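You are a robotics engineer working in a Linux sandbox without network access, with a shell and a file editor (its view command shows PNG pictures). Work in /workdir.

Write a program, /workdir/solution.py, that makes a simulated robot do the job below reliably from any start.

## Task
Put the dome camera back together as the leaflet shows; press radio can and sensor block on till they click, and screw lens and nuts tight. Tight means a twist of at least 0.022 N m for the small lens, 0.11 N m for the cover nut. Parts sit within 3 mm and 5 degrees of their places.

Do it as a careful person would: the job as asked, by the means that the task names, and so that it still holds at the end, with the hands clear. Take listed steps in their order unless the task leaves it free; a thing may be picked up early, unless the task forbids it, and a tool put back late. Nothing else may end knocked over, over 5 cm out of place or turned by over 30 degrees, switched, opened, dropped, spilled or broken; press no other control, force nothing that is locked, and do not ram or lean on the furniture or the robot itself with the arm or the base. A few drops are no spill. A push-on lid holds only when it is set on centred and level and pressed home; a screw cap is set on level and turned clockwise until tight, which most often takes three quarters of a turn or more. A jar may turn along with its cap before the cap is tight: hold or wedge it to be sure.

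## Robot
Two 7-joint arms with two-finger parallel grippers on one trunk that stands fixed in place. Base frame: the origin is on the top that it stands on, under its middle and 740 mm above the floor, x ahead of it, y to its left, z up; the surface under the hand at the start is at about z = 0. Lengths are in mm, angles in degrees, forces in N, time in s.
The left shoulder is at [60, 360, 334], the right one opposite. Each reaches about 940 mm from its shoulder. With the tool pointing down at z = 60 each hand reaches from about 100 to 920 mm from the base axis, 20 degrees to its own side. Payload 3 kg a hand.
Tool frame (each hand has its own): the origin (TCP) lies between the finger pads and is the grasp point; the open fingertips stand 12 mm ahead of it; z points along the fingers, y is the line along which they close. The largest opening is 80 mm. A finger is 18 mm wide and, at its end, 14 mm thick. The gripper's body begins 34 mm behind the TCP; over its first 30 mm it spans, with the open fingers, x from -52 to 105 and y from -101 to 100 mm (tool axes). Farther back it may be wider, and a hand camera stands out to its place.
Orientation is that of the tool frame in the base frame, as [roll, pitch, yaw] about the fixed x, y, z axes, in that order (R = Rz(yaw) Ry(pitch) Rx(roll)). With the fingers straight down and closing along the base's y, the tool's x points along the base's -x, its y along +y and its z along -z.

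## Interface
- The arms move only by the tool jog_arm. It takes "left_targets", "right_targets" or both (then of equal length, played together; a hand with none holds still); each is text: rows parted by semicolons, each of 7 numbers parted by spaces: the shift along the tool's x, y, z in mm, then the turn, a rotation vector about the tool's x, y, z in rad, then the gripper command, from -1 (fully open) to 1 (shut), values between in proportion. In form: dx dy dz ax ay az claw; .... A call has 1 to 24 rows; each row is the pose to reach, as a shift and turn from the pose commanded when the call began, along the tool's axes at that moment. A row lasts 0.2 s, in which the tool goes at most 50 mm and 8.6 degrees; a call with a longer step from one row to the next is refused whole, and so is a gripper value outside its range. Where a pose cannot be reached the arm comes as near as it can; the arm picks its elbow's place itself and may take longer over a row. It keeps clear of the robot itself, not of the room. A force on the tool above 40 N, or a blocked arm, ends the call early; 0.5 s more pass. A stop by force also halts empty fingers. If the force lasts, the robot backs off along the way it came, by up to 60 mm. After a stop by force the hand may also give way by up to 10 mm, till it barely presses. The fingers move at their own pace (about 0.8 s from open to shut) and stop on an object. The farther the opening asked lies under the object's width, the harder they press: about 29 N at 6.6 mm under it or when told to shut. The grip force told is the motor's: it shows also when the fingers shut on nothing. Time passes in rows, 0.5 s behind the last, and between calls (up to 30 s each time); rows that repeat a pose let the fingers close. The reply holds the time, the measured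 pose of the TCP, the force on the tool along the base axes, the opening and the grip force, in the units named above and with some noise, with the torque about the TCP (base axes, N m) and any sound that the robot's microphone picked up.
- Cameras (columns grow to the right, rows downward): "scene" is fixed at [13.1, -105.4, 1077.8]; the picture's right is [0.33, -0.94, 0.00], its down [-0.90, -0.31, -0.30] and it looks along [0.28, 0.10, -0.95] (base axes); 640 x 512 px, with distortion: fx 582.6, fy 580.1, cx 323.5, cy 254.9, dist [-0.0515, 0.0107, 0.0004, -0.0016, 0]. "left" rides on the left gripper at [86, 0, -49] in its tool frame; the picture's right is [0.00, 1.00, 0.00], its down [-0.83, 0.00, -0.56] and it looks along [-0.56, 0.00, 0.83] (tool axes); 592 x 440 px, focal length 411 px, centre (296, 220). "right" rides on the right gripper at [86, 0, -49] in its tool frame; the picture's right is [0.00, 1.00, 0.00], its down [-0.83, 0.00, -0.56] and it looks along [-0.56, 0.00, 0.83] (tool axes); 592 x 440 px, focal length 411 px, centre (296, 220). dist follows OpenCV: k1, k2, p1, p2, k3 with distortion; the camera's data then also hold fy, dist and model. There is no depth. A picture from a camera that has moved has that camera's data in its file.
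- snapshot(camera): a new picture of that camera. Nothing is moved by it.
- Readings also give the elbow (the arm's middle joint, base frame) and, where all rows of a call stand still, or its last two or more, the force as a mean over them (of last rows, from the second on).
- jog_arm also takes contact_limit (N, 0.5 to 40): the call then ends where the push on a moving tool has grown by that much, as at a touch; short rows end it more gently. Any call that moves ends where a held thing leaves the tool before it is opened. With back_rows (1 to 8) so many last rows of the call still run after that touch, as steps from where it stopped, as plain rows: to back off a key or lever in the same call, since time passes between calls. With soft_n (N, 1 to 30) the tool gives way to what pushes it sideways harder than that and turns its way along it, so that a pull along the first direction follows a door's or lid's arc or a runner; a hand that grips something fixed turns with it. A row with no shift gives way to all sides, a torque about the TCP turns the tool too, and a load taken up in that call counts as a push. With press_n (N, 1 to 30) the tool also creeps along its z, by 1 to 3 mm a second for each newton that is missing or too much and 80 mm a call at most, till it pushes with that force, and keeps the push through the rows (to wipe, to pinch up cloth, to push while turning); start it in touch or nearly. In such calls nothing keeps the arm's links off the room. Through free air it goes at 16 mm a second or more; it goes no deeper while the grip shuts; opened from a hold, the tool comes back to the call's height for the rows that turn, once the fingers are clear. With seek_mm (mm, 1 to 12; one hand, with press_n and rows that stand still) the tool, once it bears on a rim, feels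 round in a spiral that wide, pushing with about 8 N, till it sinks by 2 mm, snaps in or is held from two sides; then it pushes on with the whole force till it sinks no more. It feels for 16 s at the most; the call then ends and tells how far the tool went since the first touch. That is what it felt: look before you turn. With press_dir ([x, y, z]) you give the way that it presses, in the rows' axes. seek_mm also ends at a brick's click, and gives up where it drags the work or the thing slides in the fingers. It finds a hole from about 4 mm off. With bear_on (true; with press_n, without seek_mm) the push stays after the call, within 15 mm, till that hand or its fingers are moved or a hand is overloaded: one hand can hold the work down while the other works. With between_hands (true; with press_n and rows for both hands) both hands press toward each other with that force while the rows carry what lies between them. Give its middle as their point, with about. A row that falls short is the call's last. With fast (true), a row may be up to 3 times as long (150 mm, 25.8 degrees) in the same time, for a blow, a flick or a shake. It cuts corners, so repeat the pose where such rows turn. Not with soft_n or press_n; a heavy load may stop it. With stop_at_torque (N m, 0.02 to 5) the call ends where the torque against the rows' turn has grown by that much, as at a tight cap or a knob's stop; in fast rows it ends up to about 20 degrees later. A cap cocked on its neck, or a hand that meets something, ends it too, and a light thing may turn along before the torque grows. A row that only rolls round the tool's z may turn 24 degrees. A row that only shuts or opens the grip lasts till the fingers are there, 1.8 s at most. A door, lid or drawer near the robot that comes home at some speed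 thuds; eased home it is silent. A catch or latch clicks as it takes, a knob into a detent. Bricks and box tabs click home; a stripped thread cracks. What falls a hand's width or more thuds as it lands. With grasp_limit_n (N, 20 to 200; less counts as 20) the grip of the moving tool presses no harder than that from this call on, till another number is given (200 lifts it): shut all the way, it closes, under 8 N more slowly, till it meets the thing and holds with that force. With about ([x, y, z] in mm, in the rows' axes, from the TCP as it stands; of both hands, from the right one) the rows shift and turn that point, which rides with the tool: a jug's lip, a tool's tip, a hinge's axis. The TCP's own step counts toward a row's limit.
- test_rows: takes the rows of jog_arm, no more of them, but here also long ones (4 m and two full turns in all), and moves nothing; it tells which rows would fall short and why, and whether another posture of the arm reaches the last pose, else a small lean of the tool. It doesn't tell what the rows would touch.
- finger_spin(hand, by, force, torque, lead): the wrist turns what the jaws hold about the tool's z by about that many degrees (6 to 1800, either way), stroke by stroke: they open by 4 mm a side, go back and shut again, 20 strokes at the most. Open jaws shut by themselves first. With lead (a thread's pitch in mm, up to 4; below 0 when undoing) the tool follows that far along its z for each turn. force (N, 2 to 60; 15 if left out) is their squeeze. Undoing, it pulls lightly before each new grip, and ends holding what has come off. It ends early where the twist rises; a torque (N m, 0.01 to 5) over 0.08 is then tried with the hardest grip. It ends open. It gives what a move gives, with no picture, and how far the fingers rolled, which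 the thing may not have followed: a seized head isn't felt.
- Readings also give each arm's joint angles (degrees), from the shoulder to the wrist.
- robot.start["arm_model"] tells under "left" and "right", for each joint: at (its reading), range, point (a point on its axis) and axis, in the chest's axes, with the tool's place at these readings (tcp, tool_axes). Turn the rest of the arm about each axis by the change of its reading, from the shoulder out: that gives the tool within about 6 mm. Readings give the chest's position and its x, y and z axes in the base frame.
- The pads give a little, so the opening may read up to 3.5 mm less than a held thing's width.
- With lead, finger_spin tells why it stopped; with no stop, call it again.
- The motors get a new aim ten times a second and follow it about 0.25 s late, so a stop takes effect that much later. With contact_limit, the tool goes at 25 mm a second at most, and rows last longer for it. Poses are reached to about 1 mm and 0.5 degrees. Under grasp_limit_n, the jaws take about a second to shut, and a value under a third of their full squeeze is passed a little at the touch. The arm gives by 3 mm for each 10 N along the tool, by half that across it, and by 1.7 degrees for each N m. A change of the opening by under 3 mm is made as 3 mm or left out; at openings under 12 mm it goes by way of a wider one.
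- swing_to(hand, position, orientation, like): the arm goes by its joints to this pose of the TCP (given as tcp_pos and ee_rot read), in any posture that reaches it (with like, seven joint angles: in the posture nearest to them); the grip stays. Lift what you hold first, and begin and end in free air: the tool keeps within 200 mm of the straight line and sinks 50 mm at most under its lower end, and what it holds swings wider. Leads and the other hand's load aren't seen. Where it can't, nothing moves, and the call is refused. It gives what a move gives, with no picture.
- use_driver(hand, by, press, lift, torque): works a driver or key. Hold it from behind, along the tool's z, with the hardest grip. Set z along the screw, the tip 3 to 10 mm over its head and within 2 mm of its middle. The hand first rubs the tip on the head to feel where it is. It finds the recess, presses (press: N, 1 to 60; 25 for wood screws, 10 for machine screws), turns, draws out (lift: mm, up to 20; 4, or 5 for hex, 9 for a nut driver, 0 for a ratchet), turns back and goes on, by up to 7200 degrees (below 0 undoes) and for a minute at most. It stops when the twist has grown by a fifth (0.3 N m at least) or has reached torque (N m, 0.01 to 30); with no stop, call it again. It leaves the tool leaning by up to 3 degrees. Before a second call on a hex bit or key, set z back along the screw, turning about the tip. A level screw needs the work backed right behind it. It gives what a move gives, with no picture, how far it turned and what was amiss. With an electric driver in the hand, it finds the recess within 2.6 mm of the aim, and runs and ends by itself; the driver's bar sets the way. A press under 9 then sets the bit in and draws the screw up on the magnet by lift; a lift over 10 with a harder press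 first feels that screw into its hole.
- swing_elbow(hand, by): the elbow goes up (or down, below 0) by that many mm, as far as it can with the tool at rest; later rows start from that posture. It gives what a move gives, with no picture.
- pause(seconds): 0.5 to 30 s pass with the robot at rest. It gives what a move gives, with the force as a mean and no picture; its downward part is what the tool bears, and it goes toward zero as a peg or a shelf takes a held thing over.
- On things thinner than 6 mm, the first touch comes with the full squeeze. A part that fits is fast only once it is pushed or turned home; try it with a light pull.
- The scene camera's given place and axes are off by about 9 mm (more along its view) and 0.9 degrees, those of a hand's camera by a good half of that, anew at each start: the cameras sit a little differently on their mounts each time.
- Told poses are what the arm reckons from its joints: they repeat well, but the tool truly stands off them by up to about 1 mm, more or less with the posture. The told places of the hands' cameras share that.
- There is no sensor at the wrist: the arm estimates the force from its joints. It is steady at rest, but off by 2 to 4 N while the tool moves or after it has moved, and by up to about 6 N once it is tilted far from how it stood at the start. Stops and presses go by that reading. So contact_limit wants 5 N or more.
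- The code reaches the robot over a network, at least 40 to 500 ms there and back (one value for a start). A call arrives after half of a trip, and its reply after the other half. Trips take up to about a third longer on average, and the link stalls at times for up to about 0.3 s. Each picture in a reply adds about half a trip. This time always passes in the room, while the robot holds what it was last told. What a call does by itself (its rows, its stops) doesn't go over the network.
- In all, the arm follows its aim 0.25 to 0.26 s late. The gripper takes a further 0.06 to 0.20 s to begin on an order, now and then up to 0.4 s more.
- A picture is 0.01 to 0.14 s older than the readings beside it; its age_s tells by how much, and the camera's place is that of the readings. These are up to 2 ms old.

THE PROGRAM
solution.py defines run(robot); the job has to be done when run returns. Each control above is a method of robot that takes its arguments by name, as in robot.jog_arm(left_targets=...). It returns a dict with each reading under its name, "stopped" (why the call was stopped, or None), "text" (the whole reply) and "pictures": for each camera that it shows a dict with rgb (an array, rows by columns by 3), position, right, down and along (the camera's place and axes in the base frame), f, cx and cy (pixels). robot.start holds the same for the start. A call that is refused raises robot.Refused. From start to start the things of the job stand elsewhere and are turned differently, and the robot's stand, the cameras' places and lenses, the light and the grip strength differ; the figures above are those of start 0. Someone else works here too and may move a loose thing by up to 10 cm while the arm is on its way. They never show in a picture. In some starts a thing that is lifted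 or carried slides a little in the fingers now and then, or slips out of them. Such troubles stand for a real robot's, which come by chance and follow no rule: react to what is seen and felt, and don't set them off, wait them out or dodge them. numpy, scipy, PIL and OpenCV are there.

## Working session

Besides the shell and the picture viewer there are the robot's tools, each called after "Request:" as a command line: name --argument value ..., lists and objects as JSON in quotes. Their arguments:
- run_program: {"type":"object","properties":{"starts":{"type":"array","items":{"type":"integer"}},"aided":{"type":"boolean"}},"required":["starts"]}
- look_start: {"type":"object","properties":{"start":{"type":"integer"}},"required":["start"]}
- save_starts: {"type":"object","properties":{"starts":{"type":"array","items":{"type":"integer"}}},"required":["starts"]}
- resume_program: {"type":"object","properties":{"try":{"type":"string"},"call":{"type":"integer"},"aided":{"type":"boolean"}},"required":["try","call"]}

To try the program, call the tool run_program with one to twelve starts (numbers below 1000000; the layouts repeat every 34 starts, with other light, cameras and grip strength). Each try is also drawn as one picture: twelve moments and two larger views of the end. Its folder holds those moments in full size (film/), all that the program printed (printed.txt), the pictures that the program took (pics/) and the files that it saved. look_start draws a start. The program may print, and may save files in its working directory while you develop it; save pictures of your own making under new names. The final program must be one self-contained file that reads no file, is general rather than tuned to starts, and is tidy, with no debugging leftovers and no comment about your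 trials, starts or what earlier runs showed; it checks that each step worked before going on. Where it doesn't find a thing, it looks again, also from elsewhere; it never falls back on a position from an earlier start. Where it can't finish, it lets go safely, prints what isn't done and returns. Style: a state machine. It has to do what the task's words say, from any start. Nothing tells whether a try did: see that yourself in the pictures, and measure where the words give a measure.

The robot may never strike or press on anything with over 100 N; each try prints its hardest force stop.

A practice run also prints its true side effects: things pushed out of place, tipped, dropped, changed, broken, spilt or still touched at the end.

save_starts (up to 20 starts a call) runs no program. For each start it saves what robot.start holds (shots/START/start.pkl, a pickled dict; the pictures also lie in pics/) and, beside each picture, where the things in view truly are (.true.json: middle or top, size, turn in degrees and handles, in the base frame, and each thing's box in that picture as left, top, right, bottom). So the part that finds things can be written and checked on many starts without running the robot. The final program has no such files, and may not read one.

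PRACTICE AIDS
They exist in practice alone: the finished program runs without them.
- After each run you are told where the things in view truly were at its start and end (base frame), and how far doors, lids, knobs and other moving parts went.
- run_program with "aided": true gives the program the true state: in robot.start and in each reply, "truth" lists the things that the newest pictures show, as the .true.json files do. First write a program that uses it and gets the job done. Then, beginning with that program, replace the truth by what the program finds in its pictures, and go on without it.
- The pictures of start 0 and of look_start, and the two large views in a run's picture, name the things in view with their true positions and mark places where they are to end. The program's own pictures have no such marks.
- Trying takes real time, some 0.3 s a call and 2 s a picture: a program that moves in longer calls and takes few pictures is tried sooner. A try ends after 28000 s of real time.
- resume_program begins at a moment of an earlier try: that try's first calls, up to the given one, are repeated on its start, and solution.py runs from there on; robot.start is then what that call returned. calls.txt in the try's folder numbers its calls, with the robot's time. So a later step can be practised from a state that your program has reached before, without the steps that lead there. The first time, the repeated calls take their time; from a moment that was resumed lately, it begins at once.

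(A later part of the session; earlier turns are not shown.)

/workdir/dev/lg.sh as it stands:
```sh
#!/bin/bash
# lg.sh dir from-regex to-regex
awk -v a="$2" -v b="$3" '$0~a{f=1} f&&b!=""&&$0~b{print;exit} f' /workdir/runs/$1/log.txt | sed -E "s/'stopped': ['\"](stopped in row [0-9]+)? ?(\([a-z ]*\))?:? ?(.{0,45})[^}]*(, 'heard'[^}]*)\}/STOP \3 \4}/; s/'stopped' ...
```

Request:
run_program --starts '[64,30,121,87,52,86]' --aided true

```text
start 64: the program ran to its end; ended at 645 s after 305 calls; force stops 1, the hardest at 58 N; side effects: none; picture: runs/040_start64/film.png
truly, at the start (base frame, mm): power board middle [131.0, -34.0, 12.0], turned 75.0 degrees; desiccant block middle [141.0, 64.0, 14.0], turned 141.0 degrees; small loudspeaker middle [398.0, 111.0, 14.0], turned -49.0 degrees; brass spacer middle [19.0, 81.0, 10.0], turned 53.0 degrees; brass spacer middle [4.0, 159.0, 10.0], turned -169.0 degrees; brass spacer middle [219.0, 260.0, 18.0], turned -104.0 degrees; camera mainboard middle [289.0, 150.0, 20.0], turned -90.0 degrees; infrared ring middle [195.0, -240.0, 18.0], turned -90.0 degrees; lens hood middle [278.0, -315.0, 13.0], turned -125.0 degrees; black liner middle [335.0, -250.0, 20.0], turned -90.0 degrees; clear bubble middle [420.0, -250.0, 27.0], turned -90.0 degrees; dome cover middle [378.0, -475.0, 30.0], turned -175.0 degrees; radio can middle [416.0, -54.0, 14.0], turned 161.0 degrees; sensor block middle [370.0, -92.0, 19.0], turned -160.0 degrees; small lens middle [452.0, 206.0, 17.0], turned 16.0 degrees; cover nut middle [55.0, -193.0, 7.0], turned 139.0 degrees
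truly, at the end (base frame, mm): power board middle [131.0, -34.0, 12.0], turned 75.0 degrees; desiccant block middle [141.0, 64.0, 14.0], turned 141.0 degrees; small loudspeaker middle [398.0, 111.0, 14.0], turned -49.0 degrees; brass spacer middle [19.0, 81.0, 10.0], turned 53.0 degrees; brass spacer middle [4.0, 159.0, 10.0], turned -169.0 degrees; brass spacer middle [219.0, 260.0, 18.0], turned -104.0 degrees; camera mainboard middle [289.0, 150.0, 20.0], turned -90.0 degrees; infrared ring middle [195.0, -240.0, 18.0], turned -90.0 degrees; lens hood middle [278.0, -315.0, 13.0], turned -125.0 degrees; black liner middle [335.0, -250.0, 20.0], turned -90.0 degrees; clear bubble middle [420.0, -250.0, 27.0], turned -90.0 degrees; dome cover middle [378.0, -475.0, 30.0], turned -175.0 degrees; radio can middle [416.0, -54.0, 14.0], turned 161.0 degrees; sensor block middle [370.0, -92.0, 19.0], turned -160.0 degrees; small lens middle [452.0, 206.0, 17.0], turned 16.0 degrees; cover nut middle [55.0, -193.0, 7.0], turned 139.0 degrees
Setback in grasp loudspeaker : the fingers did not close on the cover nut
Setback in inspect loudspeaker : the right arm was stopped: stopped (right hand): the force on the tool passed its limit at 58 N (the readings 
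Setback in approach loudspeaker : the right arm finds no free way
Setback in pick loudspeaker : the right hand was stopped: out of reach
done 14, calls 304, pics 40, clock 645, real 795

start 30: the program ran to its end; ended at 367 s after 167 calls; force stops 0; side effects: none; picture: runs/040_start30/film.png
truly, at the start (base frame, mm): power board middle [131.0, -34.0, 12.0], turned 75.0 degrees; desiccant block middle [141.0, 64.0, 14.0], turned 141.0 degrees; small loudspeaker middle [398.0, 111.0, 14.0], turned -49.0 degrees; brass spacer middle [19.0, 81.0, 10.0], turned 53.0 degrees; brass spacer middle [4.0, 159.0, 10.0], turned -169.0 degrees; brass spacer middle [219.0, 260.0, 18.0], turned -104.0 degrees; camera mainboard middle [289.0, 150.0, 20.0], turned -90.0 degrees; infrared ring middle [195.0, -240.0, 18.0], turned -90.0 degrees; lens hood middle [278.0, -315.0, 13.0], turned -125.0 degrees; black liner middle [335.0, -250.0, 20.0], turned -90.0 degrees; clear bubble middle [420.0, -250.0, 27.0], turned -90.0 degrees; dome cover middle [378.0, -475.0, 30.0], turned -175.0 degrees; radio can middle [416.0, -54.0, 14.0], turned 161.0 degrees; sensor block middle [370.0, -92.0, 19.0], turned -160.0 degrees; small lens middle [452.0, 206.0, 17.0], turned 16.0 degrees; cover nut middle [55.0, -193.0, 7.0], turned 139.0 degrees
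truly, at the end (base frame, mm): power board middle [131.0, -34.0, 12.0], turned 75.0 degrees; desiccant block middle [141.0, 64.0, 14.0], turned 141.0 degrees; small loudspeaker middle [398.0, 111.0, 14.0], turned -49.0 degrees; brass spacer middle [19.0, 81.0, 10.0], turned 53.0 degrees; brass spacer middle [4.0, 159.0, 10.0], turned -169.0 degrees; brass spacer middle [219.0, 260.0, 18.0], turned -104.0 degrees; camera mainboard middle [289.0, 150.0, 20.0], turned -90.0 degrees; radio can middle [416.0, -54.0, 14.0], turned 161.0 degrees; small lens middle [452.0, 206.0, 17.0], turned 16.0 degrees; cover nut middle [55.0, -193.0, 7.0], turned 139.0 degrees; cover nut middle [121.0, -115.0, 7.0], turned -22.0 degrees; cover nut middle [390.0, 11.0, 18.0], turned 50.0 degrees
done 14, calls 167, pics 28, clock 367, real 507

start 121: the program ran to its end; ended at 394 s after 168 calls; force stops 0; side effects: none; picture: runs/040_start121/film.png
truly, at the start (base frame, mm): power board middle [177.0, 191.0, 12.0], turned -7.0 degrees; desiccant block middle [173.0, -94.0, 6.0], turned -28.0 degrees; small loudspeaker middle [382.0, 58.0, 14.0], turned -31.0 degrees; brass spacer middle [250.0, 176.0, 18.0], turned 6.0 degrees; brass spacer middle [170.0, -19.0, 6.0], turned -86.0 degrees; brass spacer middle [250.0, 294.0, 18.0], turned 36.0 degrees; camera mainboard middle [339.0, 200.0, 20.0], turned -90.0 degrees; infrared ring middle [245.0, -190.0, 18.0], turned -90.0 degrees; lens hood middle [310.0, -190.0, 13.0], turned -90.0 degrees; black liner middle [459.0, -203.0, 20.0], turned 97.0 degrees; clear bubble middle [467.0, -85.0, 27.0], turned -73.0 degrees; dome cover middle [436.0, -415.0, 30.0], turned -166.0 degrees; radio can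 middle [337.0, 93.0, 14.0], turned 140.0 degrees; sensor block middle [492.0, 64.0, 19.0], turned -49.0 degrees; small lens middle [440.0, 288.0, 17.0], turned 102.0 degrees; cover nut middle [191.0, -147.0, 15.0], turned 52.0 degrees
truly, at the end (base frame, mm): power board middle [177.0, 191.0, 12.0], turned -7.0 degrees; desiccant block middle [173.0, -94.0, 6.0], turned -28.0 degrees; small loudspeaker middle [382.0, 58.0, 14.0], turned -31.0 degrees; brass spacer middle [250.0, 176.0, 18.0], turned 7.0 degrees; brass spacer middle [170.0, -19.0, 6.0], turned -86.0 degrees; brass spacer middle [250.0, 294.0, 18.0], turned 36.0 degrees; camera mainboard middle [339.0, 200.0, 20.0], turned -90.0 degrees; infrared ring middle [245.0, -190.0, 18.0], turned -90.0 degrees; lens hood middle [310.0, -190.0, 13.0], turned -90.0 degrees; black liner middle [459.0, -203.0, 20.0], turned 97.0 degrees; clear bubble middle [467.0, -85.0, 27.0], turned -73.0 degrees; dome cover middle [436.0, -415.0, 30.0], turned -166.0 degrees; radio can middle [337.0, 93.0, 14.0], turned 140.0 degrees; sensor block middle [492.0, 64.0, 19.0], turned -49.0 degrees; small lens middle [440.0, 288.0, 17.0], turned 102.0 degrees; cover nut middle [191.0, -147.0, 15.0], turned 52.0 degrees
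done 14, calls 168, pics 32, clock 394, real 539

start 87: the program ran to its end; ended at 505 s after 214 calls; force stops 0; side effects: none; picture: runs/040_start87/film.png
truly, at the start (base frame, mm): power board middle [177.0, 191.0, 12.0], turned -7.0 degrees; desiccant block middle [173.0, -94.0, 6.0], turned -28.0 degrees; small loudspeaker middle [382.0, 58.0, 14.0], turned -31.0 degrees; brass spacer middle [250.0, 176.0, 18.0], turned 6.0 degrees; brass spacer middle [170.0, -19.0, 6.0], turned -86.0 degrees; brass spacer middle [250.0, 294.0, 18.0], turned 36.0 degrees; camera mainboard middle [339.0, 200.0, 20.0], turned -90.0 degrees; infrared ring middle [245.0, -190.0, 18.0], turned -90.0 degrees; lens hood middle [310.0, -190.0, 13.0], turned -90.0 degrees; black liner middle [459.0, -203.0, 20.0], turned 97.0 degrees; clear bubble middle [467.0, -85.0, 27.0], turned -73.0 degrees; dome cover middle [436.0, -415.0, 30.0], turned -166.0 degrees; radio can middle [337.0, 93.0, 14.0], turned 140.0 degrees; sensor block middle [492.0, 64.0, 19.0], turned -49.0 degrees; small lens middle [440.0, 288.0, 17.0], turned 102.0 degrees; cover nut middle [191.0, -147.0, 15.0], turned 52.0 degrees
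truly, at the end (base frame, mm): power board middle [177.0, 191.0, 12.0], turned -7.0 degrees; desiccant block middle [173.0, -94.0, 6.0], turned -28.0 degrees; small loudspeaker middle [382.0, 58.0, 14.0], turned -31.0 degrees; brass spacer middle [250.0, 176.0, 18.0], turned 7.0 degrees; brass spacer middle [170.0, -19.0, 6.0], turned -86.0 degrees; brass spacer middle [250.0, 294.0, 18.0], turned 36.0 degrees; camera mainboard middle [339.0, 200.0, 20.0], turned -90.0 degrees; infrared ring middle [245.0, -190.0, 18.0], turned -90.0 degrees; lens hood middle [310.0, -190.0, 13.0], turned -90.0 degrees; black liner middle [459.0, -203.0, 20.0], turned 97.0 degrees; clear bubble middle [467.0, -85.0, 27.0], turned -73.0 degrees; dome cover middle [436.0, -415.0, 30.0], turned -166.0 degrees; radio can middle [337.0, 93.0, 14.0], turned 140.0 degrees; sensor block middle [492.0, 64.0, 19.0], turned -49.0 degrees; small lens middle [440.0, 288.0, 17.0], turned 102.0 degrees; cover nut middle [191.0, -147.0, 15.0], turned 52.0 degrees
done 14, calls 213, pics 41, clock 505, real 631

start 52: the program ran to its end; ended at 280 s after 135 calls; force stops 0; side effects: none; picture: runs/040_start52/film.png
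truly, at the start (base frame, mm): power board middle [159.0, 231.0, 7.0], turned 0.0 degrees; desiccant block middle [167.0, 324.0, 6.0], turned 173.0 degrees; small loudspeaker middle [444.0, 111.0, 14.0], turned 108.0 degrees; brass spacer middle [158.0, -116.0, 10.0], turned 149.0 degrees; brass spacer middle [235.0, 103.0, 18.0], turned 145.0 degrees; brass spacer middle [250.0, 261.0, 18.0], turned -6.0 degrees; camera mainboard middle [339.0, 250.0, 20.0], turned -90.0 degrees; infrared ring middle [245.0, -140.0, 18.0], turned -90.0 degrees; lens hood middle [317.0, -186.0, 13.0], turned 117.0 degrees; black liner middle [385.0, -150.0, 20.0], turned -90.0 degrees; clear bubble middle [469.0, -180.0, 27.0], turned -41.0 degrees; dome cover middle [389.0, -373.0, 30.0], turned -105.0 degrees; radio can middle [401.0, 79.0, 14.0], turned 156.0 degrees; sensor block middle [431.0, -34.0, 19.0], turned -150.0 degrees; small lens middle [444.0, 284.0, 17.0], turned -18.0 degrees; cover nut middle [222.0, -253.0, 15.0], turned -87.0 degrees
truly, at the end (base frame, mm): power board middle [159.0, 231.0, 7.0], turned 0.0 degrees; desiccant block middle [465.0, 39.0, 14.0], turned 0.0 degrees; small loudspeaker middle [444.0, 111.0, 14.0], turned 108.0 degrees; brass spacer middle [158.0, -116.0, 10.0], turned 149.0 degrees; brass spacer middle [235.0, 103.0, 18.0], turned 145.0 degrees; brass spacer middle [250.0, 261.0, 18.0], turned -6.0 degrees; camera mainboard middle [339.0, 250.0, 20.0], turned -90.0 degrees; infrared ring middle [245.0, -140.0, 18.0], turned -90.0 degrees; lens hood middle [317.0, -186.0, 13.0], turned 117.0 degrees; black liner middle [385.0, -150.0, 20.0], turned -90.0 degrees; clear bubble middle [469.0, -180.0, 27.0], turned -41.0 degrees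; dome cover middle [389.0, -373.0, 30.0], turned -105.0 degrees; radio can middle [401.0, 79.0, 14.0], turned 156.0 degrees; sensor block middle [431.0, -34.0, 19.0], turned -150.0 degrees; small lens middle [444.0, 284.0, 17.0], turned -18.0 degrees; cover nut middle [222.0, -253.0, 15.0], turned -87.0 degrees
done 0, calls 135, pics 27, clock 280, real 384

start 86: the program ran to its end; ended at 409 s after 190 calls; force stops 0; side effects: none; picture: runs/040_start86/film.png
truly, at the start (base frame, mm): power board middle [159.0, 231.0, 7.0], turned 0.0 degrees; desiccant block middle [167.0, 324.0, 6.0], turned 173.0 degrees; small loudspeaker middle [444.0, 111.0, 14.0], turned 108.0 degrees; brass spacer middle [158.0, -116.0, 10.0], turned 149.0 degrees; brass spacer middle [235.0, 103.0, 18.0], turned 145.0 degrees; brass spacer middle [250.0, 261.0, 18.0], turned -6.0 degrees; camera mainboard middle [339.0, 250.0, 20.0], turned -90.0 degrees; infrared ring middle [245.0, -140.0, 18.0], turned -90.0 degrees; lens hood middle [317.0, -186.0, 13.0], turned 117.0 degrees; black liner middle [385.0, -150.0, 20.0], turned -90.0 degrees; clear bubble middle [469.0, -180.0, 27.0], turned -41.0 degrees; dome cover middle [389.0, -373.0, 30.0], turned -105.0 degrees; radio can middle [401.0, 79.0, 14.0], turned 156.0 degrees; sensor block middle [431.0, -34.0, 19.0], turned -150.0 degrees; small lens middle [444.0, 284.0, 17.0], turned -18.0 degrees; cover nut middle [222.0, -253.0, 15.0], turned -87.0 degrees
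truly, at the end (base frame, mm): power board middle [158.0, 231.0, 7.0], turned 0.0 degrees; desiccant block middle [470.0, 35.0, 14.0], turned -29.0 degrees; small loudspeaker middle [444.0, 111.0, 14.0], turned 108.0 degrees; brass spacer middle [158.0, -116.0, 10.0], turned 149.0 degrees; brass spacer middle [235.0, 103.0, 18.0], turned 145.0 degrees; brass spacer middle [250.0, 261.0, 18.0], turned -6.0 degrees; camera mainboard middle [339.0, 250.0, 20.0], turned -90.0 degrees; infrared ring middle [245.0, -140.0, 18.0], turned -90.0 degrees; lens hood middle [317.0, -186.0, 13.0], turned 117.0 degrees; black liner middle [385.0, -150.0, 20.0], turned -90.0 degrees; clear bubble middle [469.0, -180.0, 27.0], turned -41.0 degrees; dome cover middle [389.0, -373.0, 30.0], turned -105.0 degrees; radio can middle [401.0, 79.0, 14.0], turned 156.0 degrees; sensor block middle [431.0, -34.0, 19.0], turned -150.0 degrees; small lens middle [444.0, 284.0, 17.0], turned -18.0 degrees; cover nut middle [222.0, -253.0, 15.0], turned -87.0 degrees
Setback in pick loudspeaker : the fingers met something beside the desiccant block
Setback in recover loudspeaker : the right hand was stopped: out of reach
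Setback in pick loudspeaker : the fingers met something beside the desiccant block
done 0, calls 190, pics 33, clock 409, real 553
```

```bash
cd /workdir; for s in 64; do echo "=== $s"; FULL=1 W=230 bash dev/lg.sh 040_start$s "^ONCE" "" | grep -v -E "identify|^ +via|PIC|^ONCE|^RECOVER" | awk '/^(INSPECT|APPROACH|PICK|NUDGE|GRASP|CARRY|SET_DOWN|UNBLOCK|SEARCH)/{st=$1; print; next} st=="NUDGE"||st=="GRASP"||/recognised|plan|SETBACK|STOP|reach/{print}' ; done
```

```text
=== 64
INSPECT [loudspeaker] real 269
  recognised True cover nut [ 131.2  -446.55    9.75] y-66.0 t90.0 0.62
  plan ('right', False, 643, np.float64(70.0), 173, ([ 121.16, -473.04,   23.97]), ([-0.7 ,  0.4 , -0.59]), 97, ([ 109.16, -493.83,   23.97]), ([-0.7 ,  0.4 , -0.59]))
APPROACH [loudspeaker] real 294
  recognised True cover nut [ 131.39 -446.66    9.75] y-66.4 t90.0 0.72
  plan ('right', False, 638, np.float64(70.0), 170, ([ 121.35, -473.1 ,   23.97]), ([-0.7 ,  0.4 , -0.59]), 94, ([ 109.35, -493.88,   23.97]), ([-0.7 ,  0.4 , -0.59]))
NUDGE [loudspeaker] real 319
  #80 199.3 jog_a r {'grasp_limit_n': 20} p[ 121.7 -473.4   24.4] r[-179.4, -54.0, 149.8] F[-0.8, 3.2, -2.2] T[-0.03, -0.11, 0.04] g29.6/0.0 
  #81 201.6 jog_a r {cl: 6.0} p[ 110.2 -494.4   24.2] r[-179.5, -54.0, 149.8] F[-1.1, 3.4, -0.4] T[-0.15, 0.06, 0.05] g29.6/0.0 
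  #82 202.6 jog_a r  p[ 109.6 -494.4   24.2] r[-179.4, -54.0, 149.8] F[-0.2, 2.9, -1.3] T[-0.11, 0.15, 0.0] g36.7/0.1 
  #83 203.8 jog_a r  p[ 117.5 -498.8   31.4] r[-179.5, -54.0, 149.8] F[0.5, 2.0, -0.9] T[-0.11, -0.05, -0.01] g36.7/0.0 
  #84 205.1 jog_a r  p[ 194.5 -542.9   95.6] r[-179.5, -53.9, 149.8] F[-2.0, 3.4, -0.9] T[-0.24, -0.14, 0.02] g36.7/0.1 
  #85 206.3 jog_a r  p[ 194.9 -543.4   96. ] r[-179.4, -53.9, 149.8] F[-1.5, 2.5, -1.0] T[-0.21, -0.11, -0.02] g79.8/0.1 
INSPECT [loudspeaker] real 327
  recognised True cover nut [ 121.28 -454.66    9.72] y-62.9 t90.0 0.94
  plan ('right', False, 664, np.float64(70.0), 174, ([ 108.1 , -480.05,   23.31]), ([-0.62,  0.52, -0.59]), 104, ([  96.53, -493.84,   23.31]), ([-0.62,  0.52, -0.59]))
APPROACH [loudspeaker] real 353
  recognised True cover nut [ 121.23 -455.64    9.72] y-63.4 t90.0 0.78
  plan ('right', False, 626, np.float64(70.0), 155, ([ 108.06, -480.95,   23.31]), ([-0.62,  0.52, -0.59]), 85, ([  96.49, -494.74,   23.31]), ([-0.62,  0.52, -0.59]))
NUDGE [loudspeaker] real 387
  #105 250.3 jog_a r {'grasp_limit_n': 20} p[ 108.2 -481.    23.6] r[-179.8, -53.9, 140.0] F[-0.5, 1.7, -1.9] T[0.1, -0.12, 0.14] g30.7/0.1 
  #106 252.1 jog_a r {cl: 6.0} p[  96.  -495.    23.4] r[-179.8, -53.9, 140.0] F[0.5, 3.2, 0.3] T[-0.18, 0.01, 0.08] g30.7/0.2 
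  #107 253.1 jog_a r  p[  96.1 -494.9   23.3] r[-179.8, -53.9, 140.0] F[0.4, 3.3, 0.3] T[-0.18, 0.0, 0.09] g37.7/0.1 
  #108 254.4 jog_a r  p[ 100.1 -498.1   33.9] r[-179.8, -53.9, 140.0] F[-1.8, 2.5, -1.8] T[0.01, -0.06, 0.0] g37.7/0.0 
  #109 255.4 jog_a r  p[ 123.8 -517.5   95.5] r[-179.8, -53.7, 140.1] F[0.0, 2.7, -1.6] T[-0.06, -0.03, 0.06] g37.7/0.1 
  #110 256.6 jog_a r  p[ 123.5 -517.5   95.4] r[-179.8, -53.8, 139.7] F[-0.2, 2.3, -1.9] T[-0.1, -0.03, 0.04] g80.1/0.0 
INSPECT [loudspeaker] real 393
  recognised True cover nut [ 111.65 -460.38    9.61] y-100.8 t90.0 0.95
  plan ('right', False, 1036, np.float64(70.0), 568, ([  99.54, -484.89,   20.19]), ([-0.62,  0.52, -0.59]), 110, ([  91.82, -494.09,   20.19]), ([-0.62,  0.52, -0.59]))
APPROACH [loudspeaker] real 413
  recognised True cover nut [ 111.25 -461.99    9.61] y-101.3 t90.0 0.77
  plan ('right', False, 741, np.float64(70.0), 268, ([  97.78, -485.28,   16.09]), ([-0.6 ,  0.5 , -0.63]), 132, ([  86.21, -499.07,   16.09]), ([-0.6 ,  0.5 , -0.63]))
NUDGE [loudspeaker] real 440
  #130 300.5 jog_a r {'grasp_limit_n': 20} p[  97.9 -485.1   15.7] r[180.0, -51.4, 140.0] F[-0.3, 3.5, -2.1] T[-0.11, -0.01, 0.16] g28.9/0.0 
  #131 302.3 jog_a r {cl: 6.0} p[  86.6 -498.9   15.6] r[180.0, -51.4, 140.1] F[-1.8, 3.3, -1.8] T[0.14, 0.02, 0.03] g28.6/0.0 
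  #132 303.4 jog_a r  p[  86.5 -498.8   15.6] r[-180.0, -51.4, 140.0] F[-1.7, 3.3, -1.8] T[0.14, 0.03, 0.04] g35.6/0.1 
  #133 304.6 jog_a r  p[  90.6 -502.6   27.1] r[-180.0, -51.3, 140.0] F[-0.4, 4.0, -1.7] T[-0.16, -0.05, 0.22] g35.6/0.0 
  #134 305.6 jog_a r  p[ 113.3 -521.6   93.4] r[179.9, -50.9, 140.1] F[-1.2, 2.2, -2.7] T[0.08, -0.05, -0.07] g35.6/0.0 
  #135 307.0 jog_a r  p[ 113.4 -521.8   93.5] r[179.9, -51.1, 140.1] F[-0.9, 2.3, -2.3] T[0.0, -0.05, -0.05] g79.6/0.1 
INSPECT [loudspeaker] real 445
  recognised True cover nut [  85.22 -484.76    9.74] y-131.4 t90.0 0.81
  plan ('right', False, 663, np.float64(25.7), 190, ([  84.04, -487.52,   19.8 ]), ([-0.64,  0.5 , -0.59]), 67, ([387.97,   4.57,  27.81]), ([ 0.4 , -0.7 , -0.59]))
APPROACH [loudspeaker] real 475
  recognised True cover nut [  85.21 -485.21    9.74] y-130.9 t90.0 0.63
  plan ('right', False, 658, np.float64(25.7), 178, ([  84.05, -487.99,   19.8 ]), ([-0.64,  0.49, -0.59]), 74, ([387.97,   4.57,  27.81]), ([ 0.4 , -0.7 , -0.59]))
GRASP [loudspeaker] real 510
  #157 357.9 jog_a r {'grasp_limit_n': 200} p[  84.1 -488.    20.1] r[-180.0, -54.3, 142.6] F[-1.4, 3.1, -1.1] T[0.0, -0.18, 0.16] g0.0/22.1 
  SETBACK the fingers did not close on the cover nut
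  #158 359.1 jog_a r  p[  84.1 -488.    20.1] r[-180.0, -54.3, 142.6] F[-1.2, 3.1, -1.0] T[-0.01, -0.17, 0.17] g8.1/0.1 
  #159 360.4 jog_a r  p[  84.  -487.9   32. ] r[-180.0, -54.2, 142.6] F[0.1, 3.0, -1.5] T[-0.02, -0.08, -0.02] g8.1/0.0 
  #160 361.4 jog_a r  p[  83.2 -487.8   95.3] r[180.0, -54.1, 142.6] F[-1.3, 2.1, -1.5] T[0.12, -0.16, -0.03] g8.1/0.2 
  #161 362.8 jog_a r  p[  82.5 -489.6   95.3] r[-179.9, -54.1, 142.7] F[-6.8, -5.3, -1.5] T[-0.04, -0.08, 0.2] g78.0/0.0 
INSPECT [loudspeaker] real 514
  #162 364.3 swing r  p[  89.1 -485.4   96.5] r[-177.8, -54.8, 143.2] F[-12.1, -9.3, -1.0] T[0.08, -0.13, 0.38] g77.0/0.0 {STOP stopped (right hand): the force on the tool p}
  SETBACK the right arm was stopped: stopped (right hand): the force on the tool passed its limit at 58 N (the readings are from after the stop) (hand on the robot's body); the commanded pose is now the measured one
INSPECT [loudspeaker] real 518
  recognised True cover nut [  76.93 -474.3     9.68] y-103.2 t90.0 0.8
  plan ('right', False, 690, np.float64(46.2), 170, ([  73.99, -493.82,   16.62]), ([-0.62,  0.52, -0.59]), 170, ([  73.99, -493.82,   16.62]), ([-0.62,  0.52, -0.59]))
APPROACH [loudspeaker] real 538
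  recognised True cover nut [  76.91 -474.6     9.68] y-104.7 t90.0 0.75
  plan ('right', False, 658, np.float64(46.3), 153, ([  74.01, -493.89,   16.62]), ([-0.62,  0.52, -0.59]), 153, ([  74.01, -493.89,   16.62]), ([-0.62,  0.52, -0.59]))
NUDGE [loudspeaker] real 571
  #195 426.3 jog_a r {'grasp_limit_n': 20} p[  74.3 -493.6   16.9] r[-179.9, -54.1, 140.3] F[-1.7, 3.5, -1.9] T[0.06, -0.15, 0.21] g29.9/0.0 
  #196 427.1 jog_a r {cl: 6.0} p[  74.3 -493.6   16.9] r[-179.9, -54.1, 140.3] F[-1.7, 3.5, -2.0] T[0.07, -0.15, 0.19] g29.9/0.0 
  #197 428.1 jog_a r  p[  74.3 -493.6   16.9] r[-179.9, -54.1, 140.3] F[-1.7, 3.6, -2.0] T[0.05, -0.15, 0.21] g36.9/0.1 
  #198 429.3 jog_a r  p[  78.1 -497.1   27.7] r[-179.9, -54.1, 140.3] F[0.1, 2.4, -2.6] T[-0.11, 0.1, -0.13] g36.9/0.0 
  #199 430.3 jog_a r  p[ 100.  -515.6   96.1] r[-179.9, -53.8, 140.4] F[-1.4, 1.7, -2.8] T[0.05, 0.01, -0.13] g36.9/0.1 
  #200 431.6 jog_a r  p[ 100.  -515.6   95.8] r[-180.0, -54.0, 140.4] F[-1.4, 2.0, -2.8] T[0.01, -0.03, -0.12] g80.1/0.0 
INSPECT [loudspeaker] real 575
  recognised True cover nut [  73.04 -477.8     9.8 ] y-95.7 t90.0 0.85
  plan ('right', False, 1484, np.float64(46.3), 578, ([  69.51, -496.6 ,   16.15]), ([-0.62,  0.52, -0.59]), 578, ([  69.51, -496.6 ,   16.15]), ([-0.62,  0.52, -0.59]))
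APPROACH [loudspeaker] real 593
  recognised True cover nut [  73.27 -477.22    9.8 ] y-95.3 t90.0 0.72
  plan ('right', False, 654, np.float64(70.0), 157, ([  62.3 , -505.34,   19.43]), ([-0.6 ,  0.5 , -0.63]), 157, ([  62.3 , -505.34,   19.43]), ([-0.6 ,  0.5 , -0.63]))
NUDGE [loudspeaker] real 622
  #225 486.5 jog_a r {'grasp_limit_n': 20} p[  63.2 -505.    20.2] r[179.4, -51.1, 140.3] F[-1.9, 1.9, -1.2] T[-0.02, -0.29, 0.04] g30.9/0.1 
  #226 487.3 jog_a r {cl: 6.0} p[  63.2 -505.    20.2] r[179.4, -51.1, 140.3] F[-2.0, 2.0, -1.2] T[-0.02, -0.31, 0.04] g30.9/0.0 
  #227 488.3 jog_a r  p[  63.2 -505.1   20.1] r[179.4, -51.1, 140.3] F[-2.0, 1.8, -1.2] T[-0.01, -0.31, 0.03] g38.0/0.0 
  #228 489.6 jog_a r  p[  65.6 -508.    30.4] r[179.3, -51.1, 140.3] F[-0.8, 3.0, -1.9] T[-0.1, 0.0, -0.1] g38.0/0.1 
  #229 490.7 jog_a r  p[  85.9 -524.    94. ] r[179.6, -51.0, 140.1] F[-1.0, 1.3, -1.5] T[0.07, -0.04, -0.07] g38.0/0.1 
  #230 491.9 jog_a r  p[  85.5 -523.8   93.6] r[179.9, -51.1, 139.9] F[-1.0, 1.5, -1.2] T[0.03, -0.15, -0.12] g80.1/0.1 
INSPECT [loudspeaker] real 628
  recognised True cover nut [  64.58 -483.75    9.73] y-132.2 t90.0 0.8
  plan ('right', False, 1319, np.float64(70.0), 592, ([  42.94, -501.66,   16.94]), ([-0.38,  0.45, -0.81]), 430, ([  29.15, -513.23,   16.94]), ([-0.38,  0.45, -0.81]))
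APPROACH [loudspeaker] real 650
  SETBACK the right arm finds no free way
INSPECT [loudspeaker] real 651
  recognised True cover nut [  64.71 -483.77    9.79] y-81.2 t90.0 0.76
  plan ('right', False, 1865, np.float64(46.2), 777, ([  56.45, -496.38,   16.85]), ([-0.62,  0.52, -0.59]), 777, ([  56.45, -496.38,   16.85]), ([-0.62,  0.52, -0.59]))
APPROACH [loudspeaker] real 668
  recognised True cover nut [  64.84 -483.76    9.79] y-83.5 t90.0 0.71
  plan ('right', False, 1758, np.float64(46.1), 723, ([  57.96, -497.15,   16.22]), ([-0.62,  0.52, -0.59]), 723, ([  57.96, -497.15,   16.22]), ([-0.62,  0.52, -0.59]))
NUDGE [loudspeaker] real 705
  #265 564.4 jog_a r {'grasp_limit_n': 20} p[  58.9 -497.6   15.6] r[-179.9, -54.1, 140.0] F[-0.4, 3.5, -0.2] T[-0.08, -0.14, 0.23] g29.1/0.1 
  #266 565.2 jog_a r {cl: 6.0} p[  58.9 -497.6   15.6] r[-179.9, -54.1, 140.0] F[-0.5, 3.4, -0.3] T[-0.06, -0.14, 0.21] g29.1/0.0 
  #267 566.3 jog_a r  p[  58.8 -497.5   15.5] r[-179.9, -54.1, 140.0] F[-0.6, 3.5, -0.1] T[-0.07, -0.16, 0.22] g35.9/0.1 
  #268 567.5 jog_a r  p[  61.1 -500.1   26.7] r[-179.9, -54.1, 140.0] F[-0.9, 1.7, -1.9] T[0.02, -0.06, -0.13] g35.9/0.1 
  #269 568.5 jog_a r  p[  81.9 -516.9   96. ] r[-179.9, -53.8, 140.0] F[-1.0, 2.1, -1.1] T[0.06, -0.14, -0.12] g35.9/0.1 
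  #270 569.7 jog_a r  p[  81.7 -517.1   95.9] r[-180.0, -54.0, 140.1] F[-0.8, 2.4, -1.1] T[0.08, -0.08, -0.03] g79.8/0.0 
INSPECT [loudspeaker] real 713
  recognised True cover nut [  59.53 -489.76    9.8 ] y-102.8 t90.0 0.85
  plan ('right', False, 1379, np.float64(22.0), 278, ([  41.27, -496.23,   17.4 ]), ([ 0.62,  0.52, -0.59]), 85, ([385.29,  10.53,  25.4 ]), ([ 0.4 , -0.7 , -0.59]))
APPROACH [loudspeaker] real 760
  recognised True cover nut [  59.71 -489.52    9.79] y-103.3 t90.0 0.66
  plan ('right', False, 1371, np.float64(22.0), 262, ([  40.79, -496.48,   16.18]), ([ 0.62,  0.52, -0.59]), 94, ([384.86,  11.29,  24.19]), ([ 0.4 , -0.7 , -0.59]))
  #304 645.2 jog_a r  p[  29.  -506.4   51. ] r[179.8, -53.8, 40.2] F[-2.6, 3.1, -3.6] T[-0.01, -0.53, -0.19] g31.7/0.2 {'right hand out of reach, approached as far as the arm can': "row 5 (row 5: the arm would meet the robot's bo
  SETBACK the right hand was stopped: out of reach
```

```bash
cd /workdir; for s in 30 121 87 86; do echo "=== $s"; W=200 bash dev/lg.sh 040_start$s "^ONCE" "" | grep -v -E "identify|^ +via|PIC|^ONCE|^RECOVER" | awk '/^(INSPECT|APPROACH|PICK|NUDGE|GRASP|CARRY|SET_DOWN|UNBLOCK|SEARCH)/{st=$1; if(st=="NUDGE"||st=="GRASP"||st=="SET_DOWN")print; next} /grasp_limit/||(st=="NUDGE"&&/cl:/)||(st=="APPROACH"&&/recognised|plan/)||/SETBACK/{print}' ; done
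```

```text
=== 30
  recognised True cover nut [ 128.16 -445.67    9.75] y-66.0 t90.0 0.85
  plan ('right', False, 800, np.float64(70.0), 299, ([ 113.44, -471.6 ,   23.97]), ([-0.62,  0.52, -0.59]), 122, ([ 101.87, -485.39,   23.97]), ([-0.62,  0.52, -0.59]))
NUDGE [loudspeaker] real 325
  #82 201.1 jog_a r {'grasp_limit_n': 20} p[ 113.3 -471.9   24. ] F[-0.2, -0.1, 0.4] g30.0/0.1 
  #83 203.2 jog_a r {cl: 6.0} p[ 101.6 -486.2   24.1] F[-0.2, 0.5, 0.4] g30.0/0.0 
  recognised True cover nut [ 112.3  -455.44    9.53] y-86.1 t90.0 0.75
  plan ('right', False, 865, np.float64(70.0), 410, ([  98.2 , -480.16,   19.6 ]), ([-0.6 ,  0.5 , -0.63]), 130, ([  82.77, -498.55,   19.6 ]), ([-0.6 ,  0.5 , -0.63]))
NUDGE [loudspeaker] real 395
  #111 262.4 jog_a r {'grasp_limit_n': 20} p[  98.6 -479.8   20.1] F[0.3, 0.1, 1.3] g30.0/0.0 
  #112 264.7 jog_a r {cl: 6.0} p[  83.  -498.1   20.3] F[0.7, 1.8, -0.1] g30.0/0.0 
  recognised True cover nut [  86.   -490.06    9.8 ] y-104.2 t90.0 0.78
  plan ('right', False, 655, np.float64(25.7), 203, ([  82.26, -491.04,   19.32]), ([-0.67,  0.45, -0.59]), 70, ([387.11,  14.55,  27.32]), ([ 0.4 , -0.7 , -0.59]))
GRASP [loudspeaker] real 483
  #151 343.1 jog_a r {'grasp_limit_n': 200} p[  82.4 -490.7   18.5] F[-0.2, 0.5, 1.3] g21.0/40.5 
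SET_DOWN [loudspeaker] real 495
=== 121
  recognised True cover nut [ 159.78 -341.87    9.8 ] y89.0 t90.0 0.41
  plan ('left', False, 869, np.float64(70.0), 299, ([ 175.2 , -316.93,   24.1 ]), ([-0.81,  0.  , -0.59]), 118, ([ 175.2 , -286.93,   24.1 ]), ([-0.81,  0.  , -0.59]))
NUDGE [loudspeaker] real 290
  #83 201.2 jog_a l {'grasp_limit_n': 20} p[ 175.1 -316.9   23.5] F[-1.0, 0.7, 0.2] g27.0/0.1 
  #84 204.0 jog_a l {cl: 6.0} p[ 174.9 -286.7   24.6] F[-0.9, 0.7, 0.3] g27.0/0.1 
  recognised True cover nut [ 165.97 -290.49    9.66] y-64.3 t90.0 0.64
  plan ('right', False, 751, np.float64(45.3), 198, ([ 158.85, -281.26,   23.96]), ([-0.7 , -0.4 , -0.59]), 99, ([ 134.85, -239.69,   23.96]), ([-0.7 , -0.4 , -0.59]))
NUDGE [loudspeaker] real 365
  #106 254.5 jog_a r {'grasp_limit_n': 20} p[ 159.3 -281.6   23.5] F[2.5, -1.0, -0.4] g27.0/0.1 
  #107 258.4 jog_a r {cl: 6.0} p[ 135.8 -239.9   23.4] F[3.4, -2.8, 0.1] g27.0/0.0 
  recognised True cover nut [ 129.82 -255.06    9.8 ] y-14.1 t90.0 0.65
  plan ('right', False, 611, np.float64(70.0), 112, ([ 153.41, -260.8 ,   24.09]), ([-0.14, -0.8 , -0.59]), 92, ([ 177.04, -264.97,   24.09]), ([-0.14, -0.8 , -0.59]))
NUDGE [loudspeaker] real 435
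  #128 312.3 jog_a r {'grasp_limit_n': 20} p[ 152.9 -261.1   23.9] F[3.1, -1.3, -2.5] g27.0/0.0 
  #129 314.4 jog_a r {cl: 6.0} p[ 176.4 -265.7   23.7] F[0.9, 0.0, -2.3] g27.0/0.1 
  recognised True cover nut [ 168.94 -273.41    9.65] y-36.5 t90.0 0.59
  plan ('left', False, 830, np.float64(21.9), 198, ([ 164.26, -279.24,   20.51]), ([-0.78,  0.  , -0.63]), 149, ([440.8 ,   1.11,  28.51]), ([ 0.  , -0.78, -0.63]))
GRASP [loudspeaker] real 512
  #151 369.7 jog_a l {'grasp_limit_n': 200} p[ 164.7 -279.6   20.9] F[-0.6, 2.2, 1.3] g13.7/30.7 
SET_DOWN [loudspeaker] real 523
=== 87
  recognised True cover nut [ 177.42 -342.25    9.65] y-100.5 t90.0 0.61
  plan ('right', False, 837, np.float64(70.0), 298, ([ 175.84, -317.02,   23.95]), ([-0.81,  0.  , -0.59]), 127, ([ 175.84, -287.02,   23.95]), ([-0.81,  0.  , -0.59]))
NUDGE [loudspeaker] real 309
  #83 205.2 jog_a r {'grasp_limit_n': 20} p[ 176.1 -317.    24.5] F[2.5, 2.5, -0.2] g26.9/0.0 
  #84 208.1 jog_a r {cl: 6.0} p[ 176.2 -286.9   25. ] F[2.4, 1.1, 0.4] g26.9/0.0 
  recognised True cover nut [ 163.53 -294.17    9.8 ] y-55.2 t90.0 0.62
  plan ('left', False, 808, np.float64(70.0), 205, ([ 177.76, -313.55,   24.09]), ([-0.62, -0.52, -0.59]), 145, ([ 185.48, -322.74,   24.09]), ([-0.62, -0.52, -0.59]))
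NUDGE [loudspeaker] real 450
  #134 335.7 jog_a l {'grasp_limit_n': 20} p[ 178.4 -314.2   24. ] F[1.7, -0.3, 3.5] g27.0/0.0 
  #135 337.4 jog_a l {cl: 6.0} p[ 185.3 -323.    23.8] F[0.5, 1.0, 4.8] g27.0/0.0 
  recognised True cover nut [ 179.67 -324.62    9.77] y-72.5 t90.0 0.65
  plan ('left', False, 674, np.float64(70.0), 150, ([ 173.9 , -300.92,   24.07]), ([-0.8 , -0.14, -0.59]), 93, ([ 167.65, -265.47,   24.07]), ([-0.8 , -0.14, -0.59]))
NUDGE [loudspeaker] real 509
  #152 378.5 jog_a l {'grasp_limit_n': 20} p[ 173.8 -301.6   24.2] F[1.7, -0.5, 4.0] g26.5/0.0 
  #153 381.6 jog_a l {cl: 6.0} p[ 167.8 -265.8   24.6] F[2.7, -1.1, 5.0] g26.5/0.1 
  recognised True cover nut [ 158.74 -281.93    9.8 ] y-40.2 t90.0 0.61
  plan ('right', False, 1116, np.float64(70.0), 139, ([ 177.02, -299.33,   24.1 ]), ([-0.52, -0.62, -0.59]), 531, ([ 181.61, -303.19,   24.1 ]), ([-0.52, -0.62, -0.59]))
NUDGE [loudspeaker] real 560
  #175 431.4 jog_a r {'grasp_limit_n': 20} p[ 177.5 -299.5   24.7] F[0.5, 1.5, 1.1] g27.0/0.0 
  #176 432.6 jog_a r {cl: 6.0} p[ 182.2 -303.2   24.6] F[0.5, 1.3, -0.3] g27.0/0.1 
  recognised True cover nut [ 178.74 -302.38    9.51] y-62.7 t90.0 0.58
  plan ('left', False, 1135, np.float64(22.6), 548, ([ 176.41, -307.28,   16.36]), ([-0.51, -0.09, -0.86]), 120, ([439.96,   3.  ,  24.36]), ([ 0.26, -0.45, -0.86]))
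GRASP [loudspeaker] real 611
  #199 483.2 jog_a l {'grasp_limit_n': 200} p[ 177.1 -307.5   17.8] F[1.4, -0.8, 4.5] g21.2/41.0 
SET_DOWN [loudspeaker] real 617
=== 86
  recognised True desiccant block [166.75 324.92  -0.  ] y83.6 t0.0 1.19
  plan ('right', False, 1114, np.float64(51.8), 349, ([179.32, 317.9 ,  20.82]), ([-0.77, -0.13, -0.63]), 114, ([183.49, 294.26,  20.82]), ([-0.77, -0.13, -0.63]))
  SETBACK the fingers met something beside the desiccant block
  SETBACK the right hand was stopped: out of reach
  recognised True desiccant block [166.82 324.38  -0.01] y83.8 t0.0 1.27
  plan ('right', False, 1348, np.float64(70.0), 234, ([178.59, 305.16,  23.24]), ([-0.78,  0.  , -0.63]), 234, ([178.59, 305.16,  23.24]), ([-0.78,  0.  , -0.63]))
NUDGE [loudspeaker] real 336
  #101 220.4 jog_a r {'grasp_limit_n': 20} p[178.8 304.8  23.8] F[-1.1, -0.8, -0.2] g39.0/0.2 
  #102 221.2 jog_a r {cl: 6.0} p[178.8 304.8  23.9] F[-1.0, -0.8, -0.1] g39.0/0.1 
  recognised True desiccant block [164.02 310.39  -0.04] y76.7 t0.0 1.21
  plan ('right', False, 1561, np.float64(52.2), 521, ([176.45, 303.55,  20.24]), ([-0.54, -0.09, -0.84]), 521, ([176.45, 303.55,  20.24]), ([-0.54, -0.09, -0.84]))
NUDGE [loudspeaker] real 382
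  #121 263.1 jog_a r {'grasp_limit_n': 20} p[176.7 303.5  20.6] F[-1.6, -0.6, 1.0] g41.1/0.1 
  #122 263.9 jog_a r {cl: 6.0} p[176.7 303.5  20.6] F[-1.8, -0.9, 0.8] g41.1/0.1 
  recognised True desiccant block [164.49 307.24  -0.02] y77.1 t0.0 1.17
  plan ('right', False, 1434, np.float64(70.0), 384, ([174.94, 290.99,  21.32]), ([-0.51, -0.09, -0.86]), 384, ([174.94, 290.99,  21.32]), ([-0.51, -0.09, -0.86]))
NUDGE [loudspeaker] real 428
  #141 305.7 jog_a r {'grasp_limit_n': 20} p[174.8 290.7  20.8] F[-1.2, -1.0, 0.3] g41.0/0.0 
  #142 306.5 jog_a r {cl: 6.0} p[174.8 290.7  20.9] F[-1.5, -1.2, 0.4] g41.0/0.1 
  recognised True desiccant block [164.09 294.34  -0.03] y79.2 t0.0 1.17
  plan ('right', False, 1031, np.float64(70.0), 326, ([156.84, 276.89,  18.44]), ([-0.51,  0.19, -0.84]), 208, ([152.74, 265.61,  18.44]), ([-0.51,  0.19, -0.84]))
  SETBACK the fingers met something beside the desiccant block
  recognised True desiccant block [163.75 294.19  -0.03] y78.7 t0.0 1.17
  plan ('right', False, 1177, np.float64(39.0), 269, ([165.36, 293.21,  21.74]), ([-0.49,  0.3 , -0.82]), 74, ([462.35,  40.68,  29.77]), ([ 0.5 , -0.29, -0.82]))
GRASP [loudspeaker] real 529
  #174 386.2 jog_a r {'grasp_limit_n': 200} p[165.7 293.   21.9] F[-1.4, 0.8, 0.3] g28.8/31.2 
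SET_DOWN [loudspeaker] real 541
```

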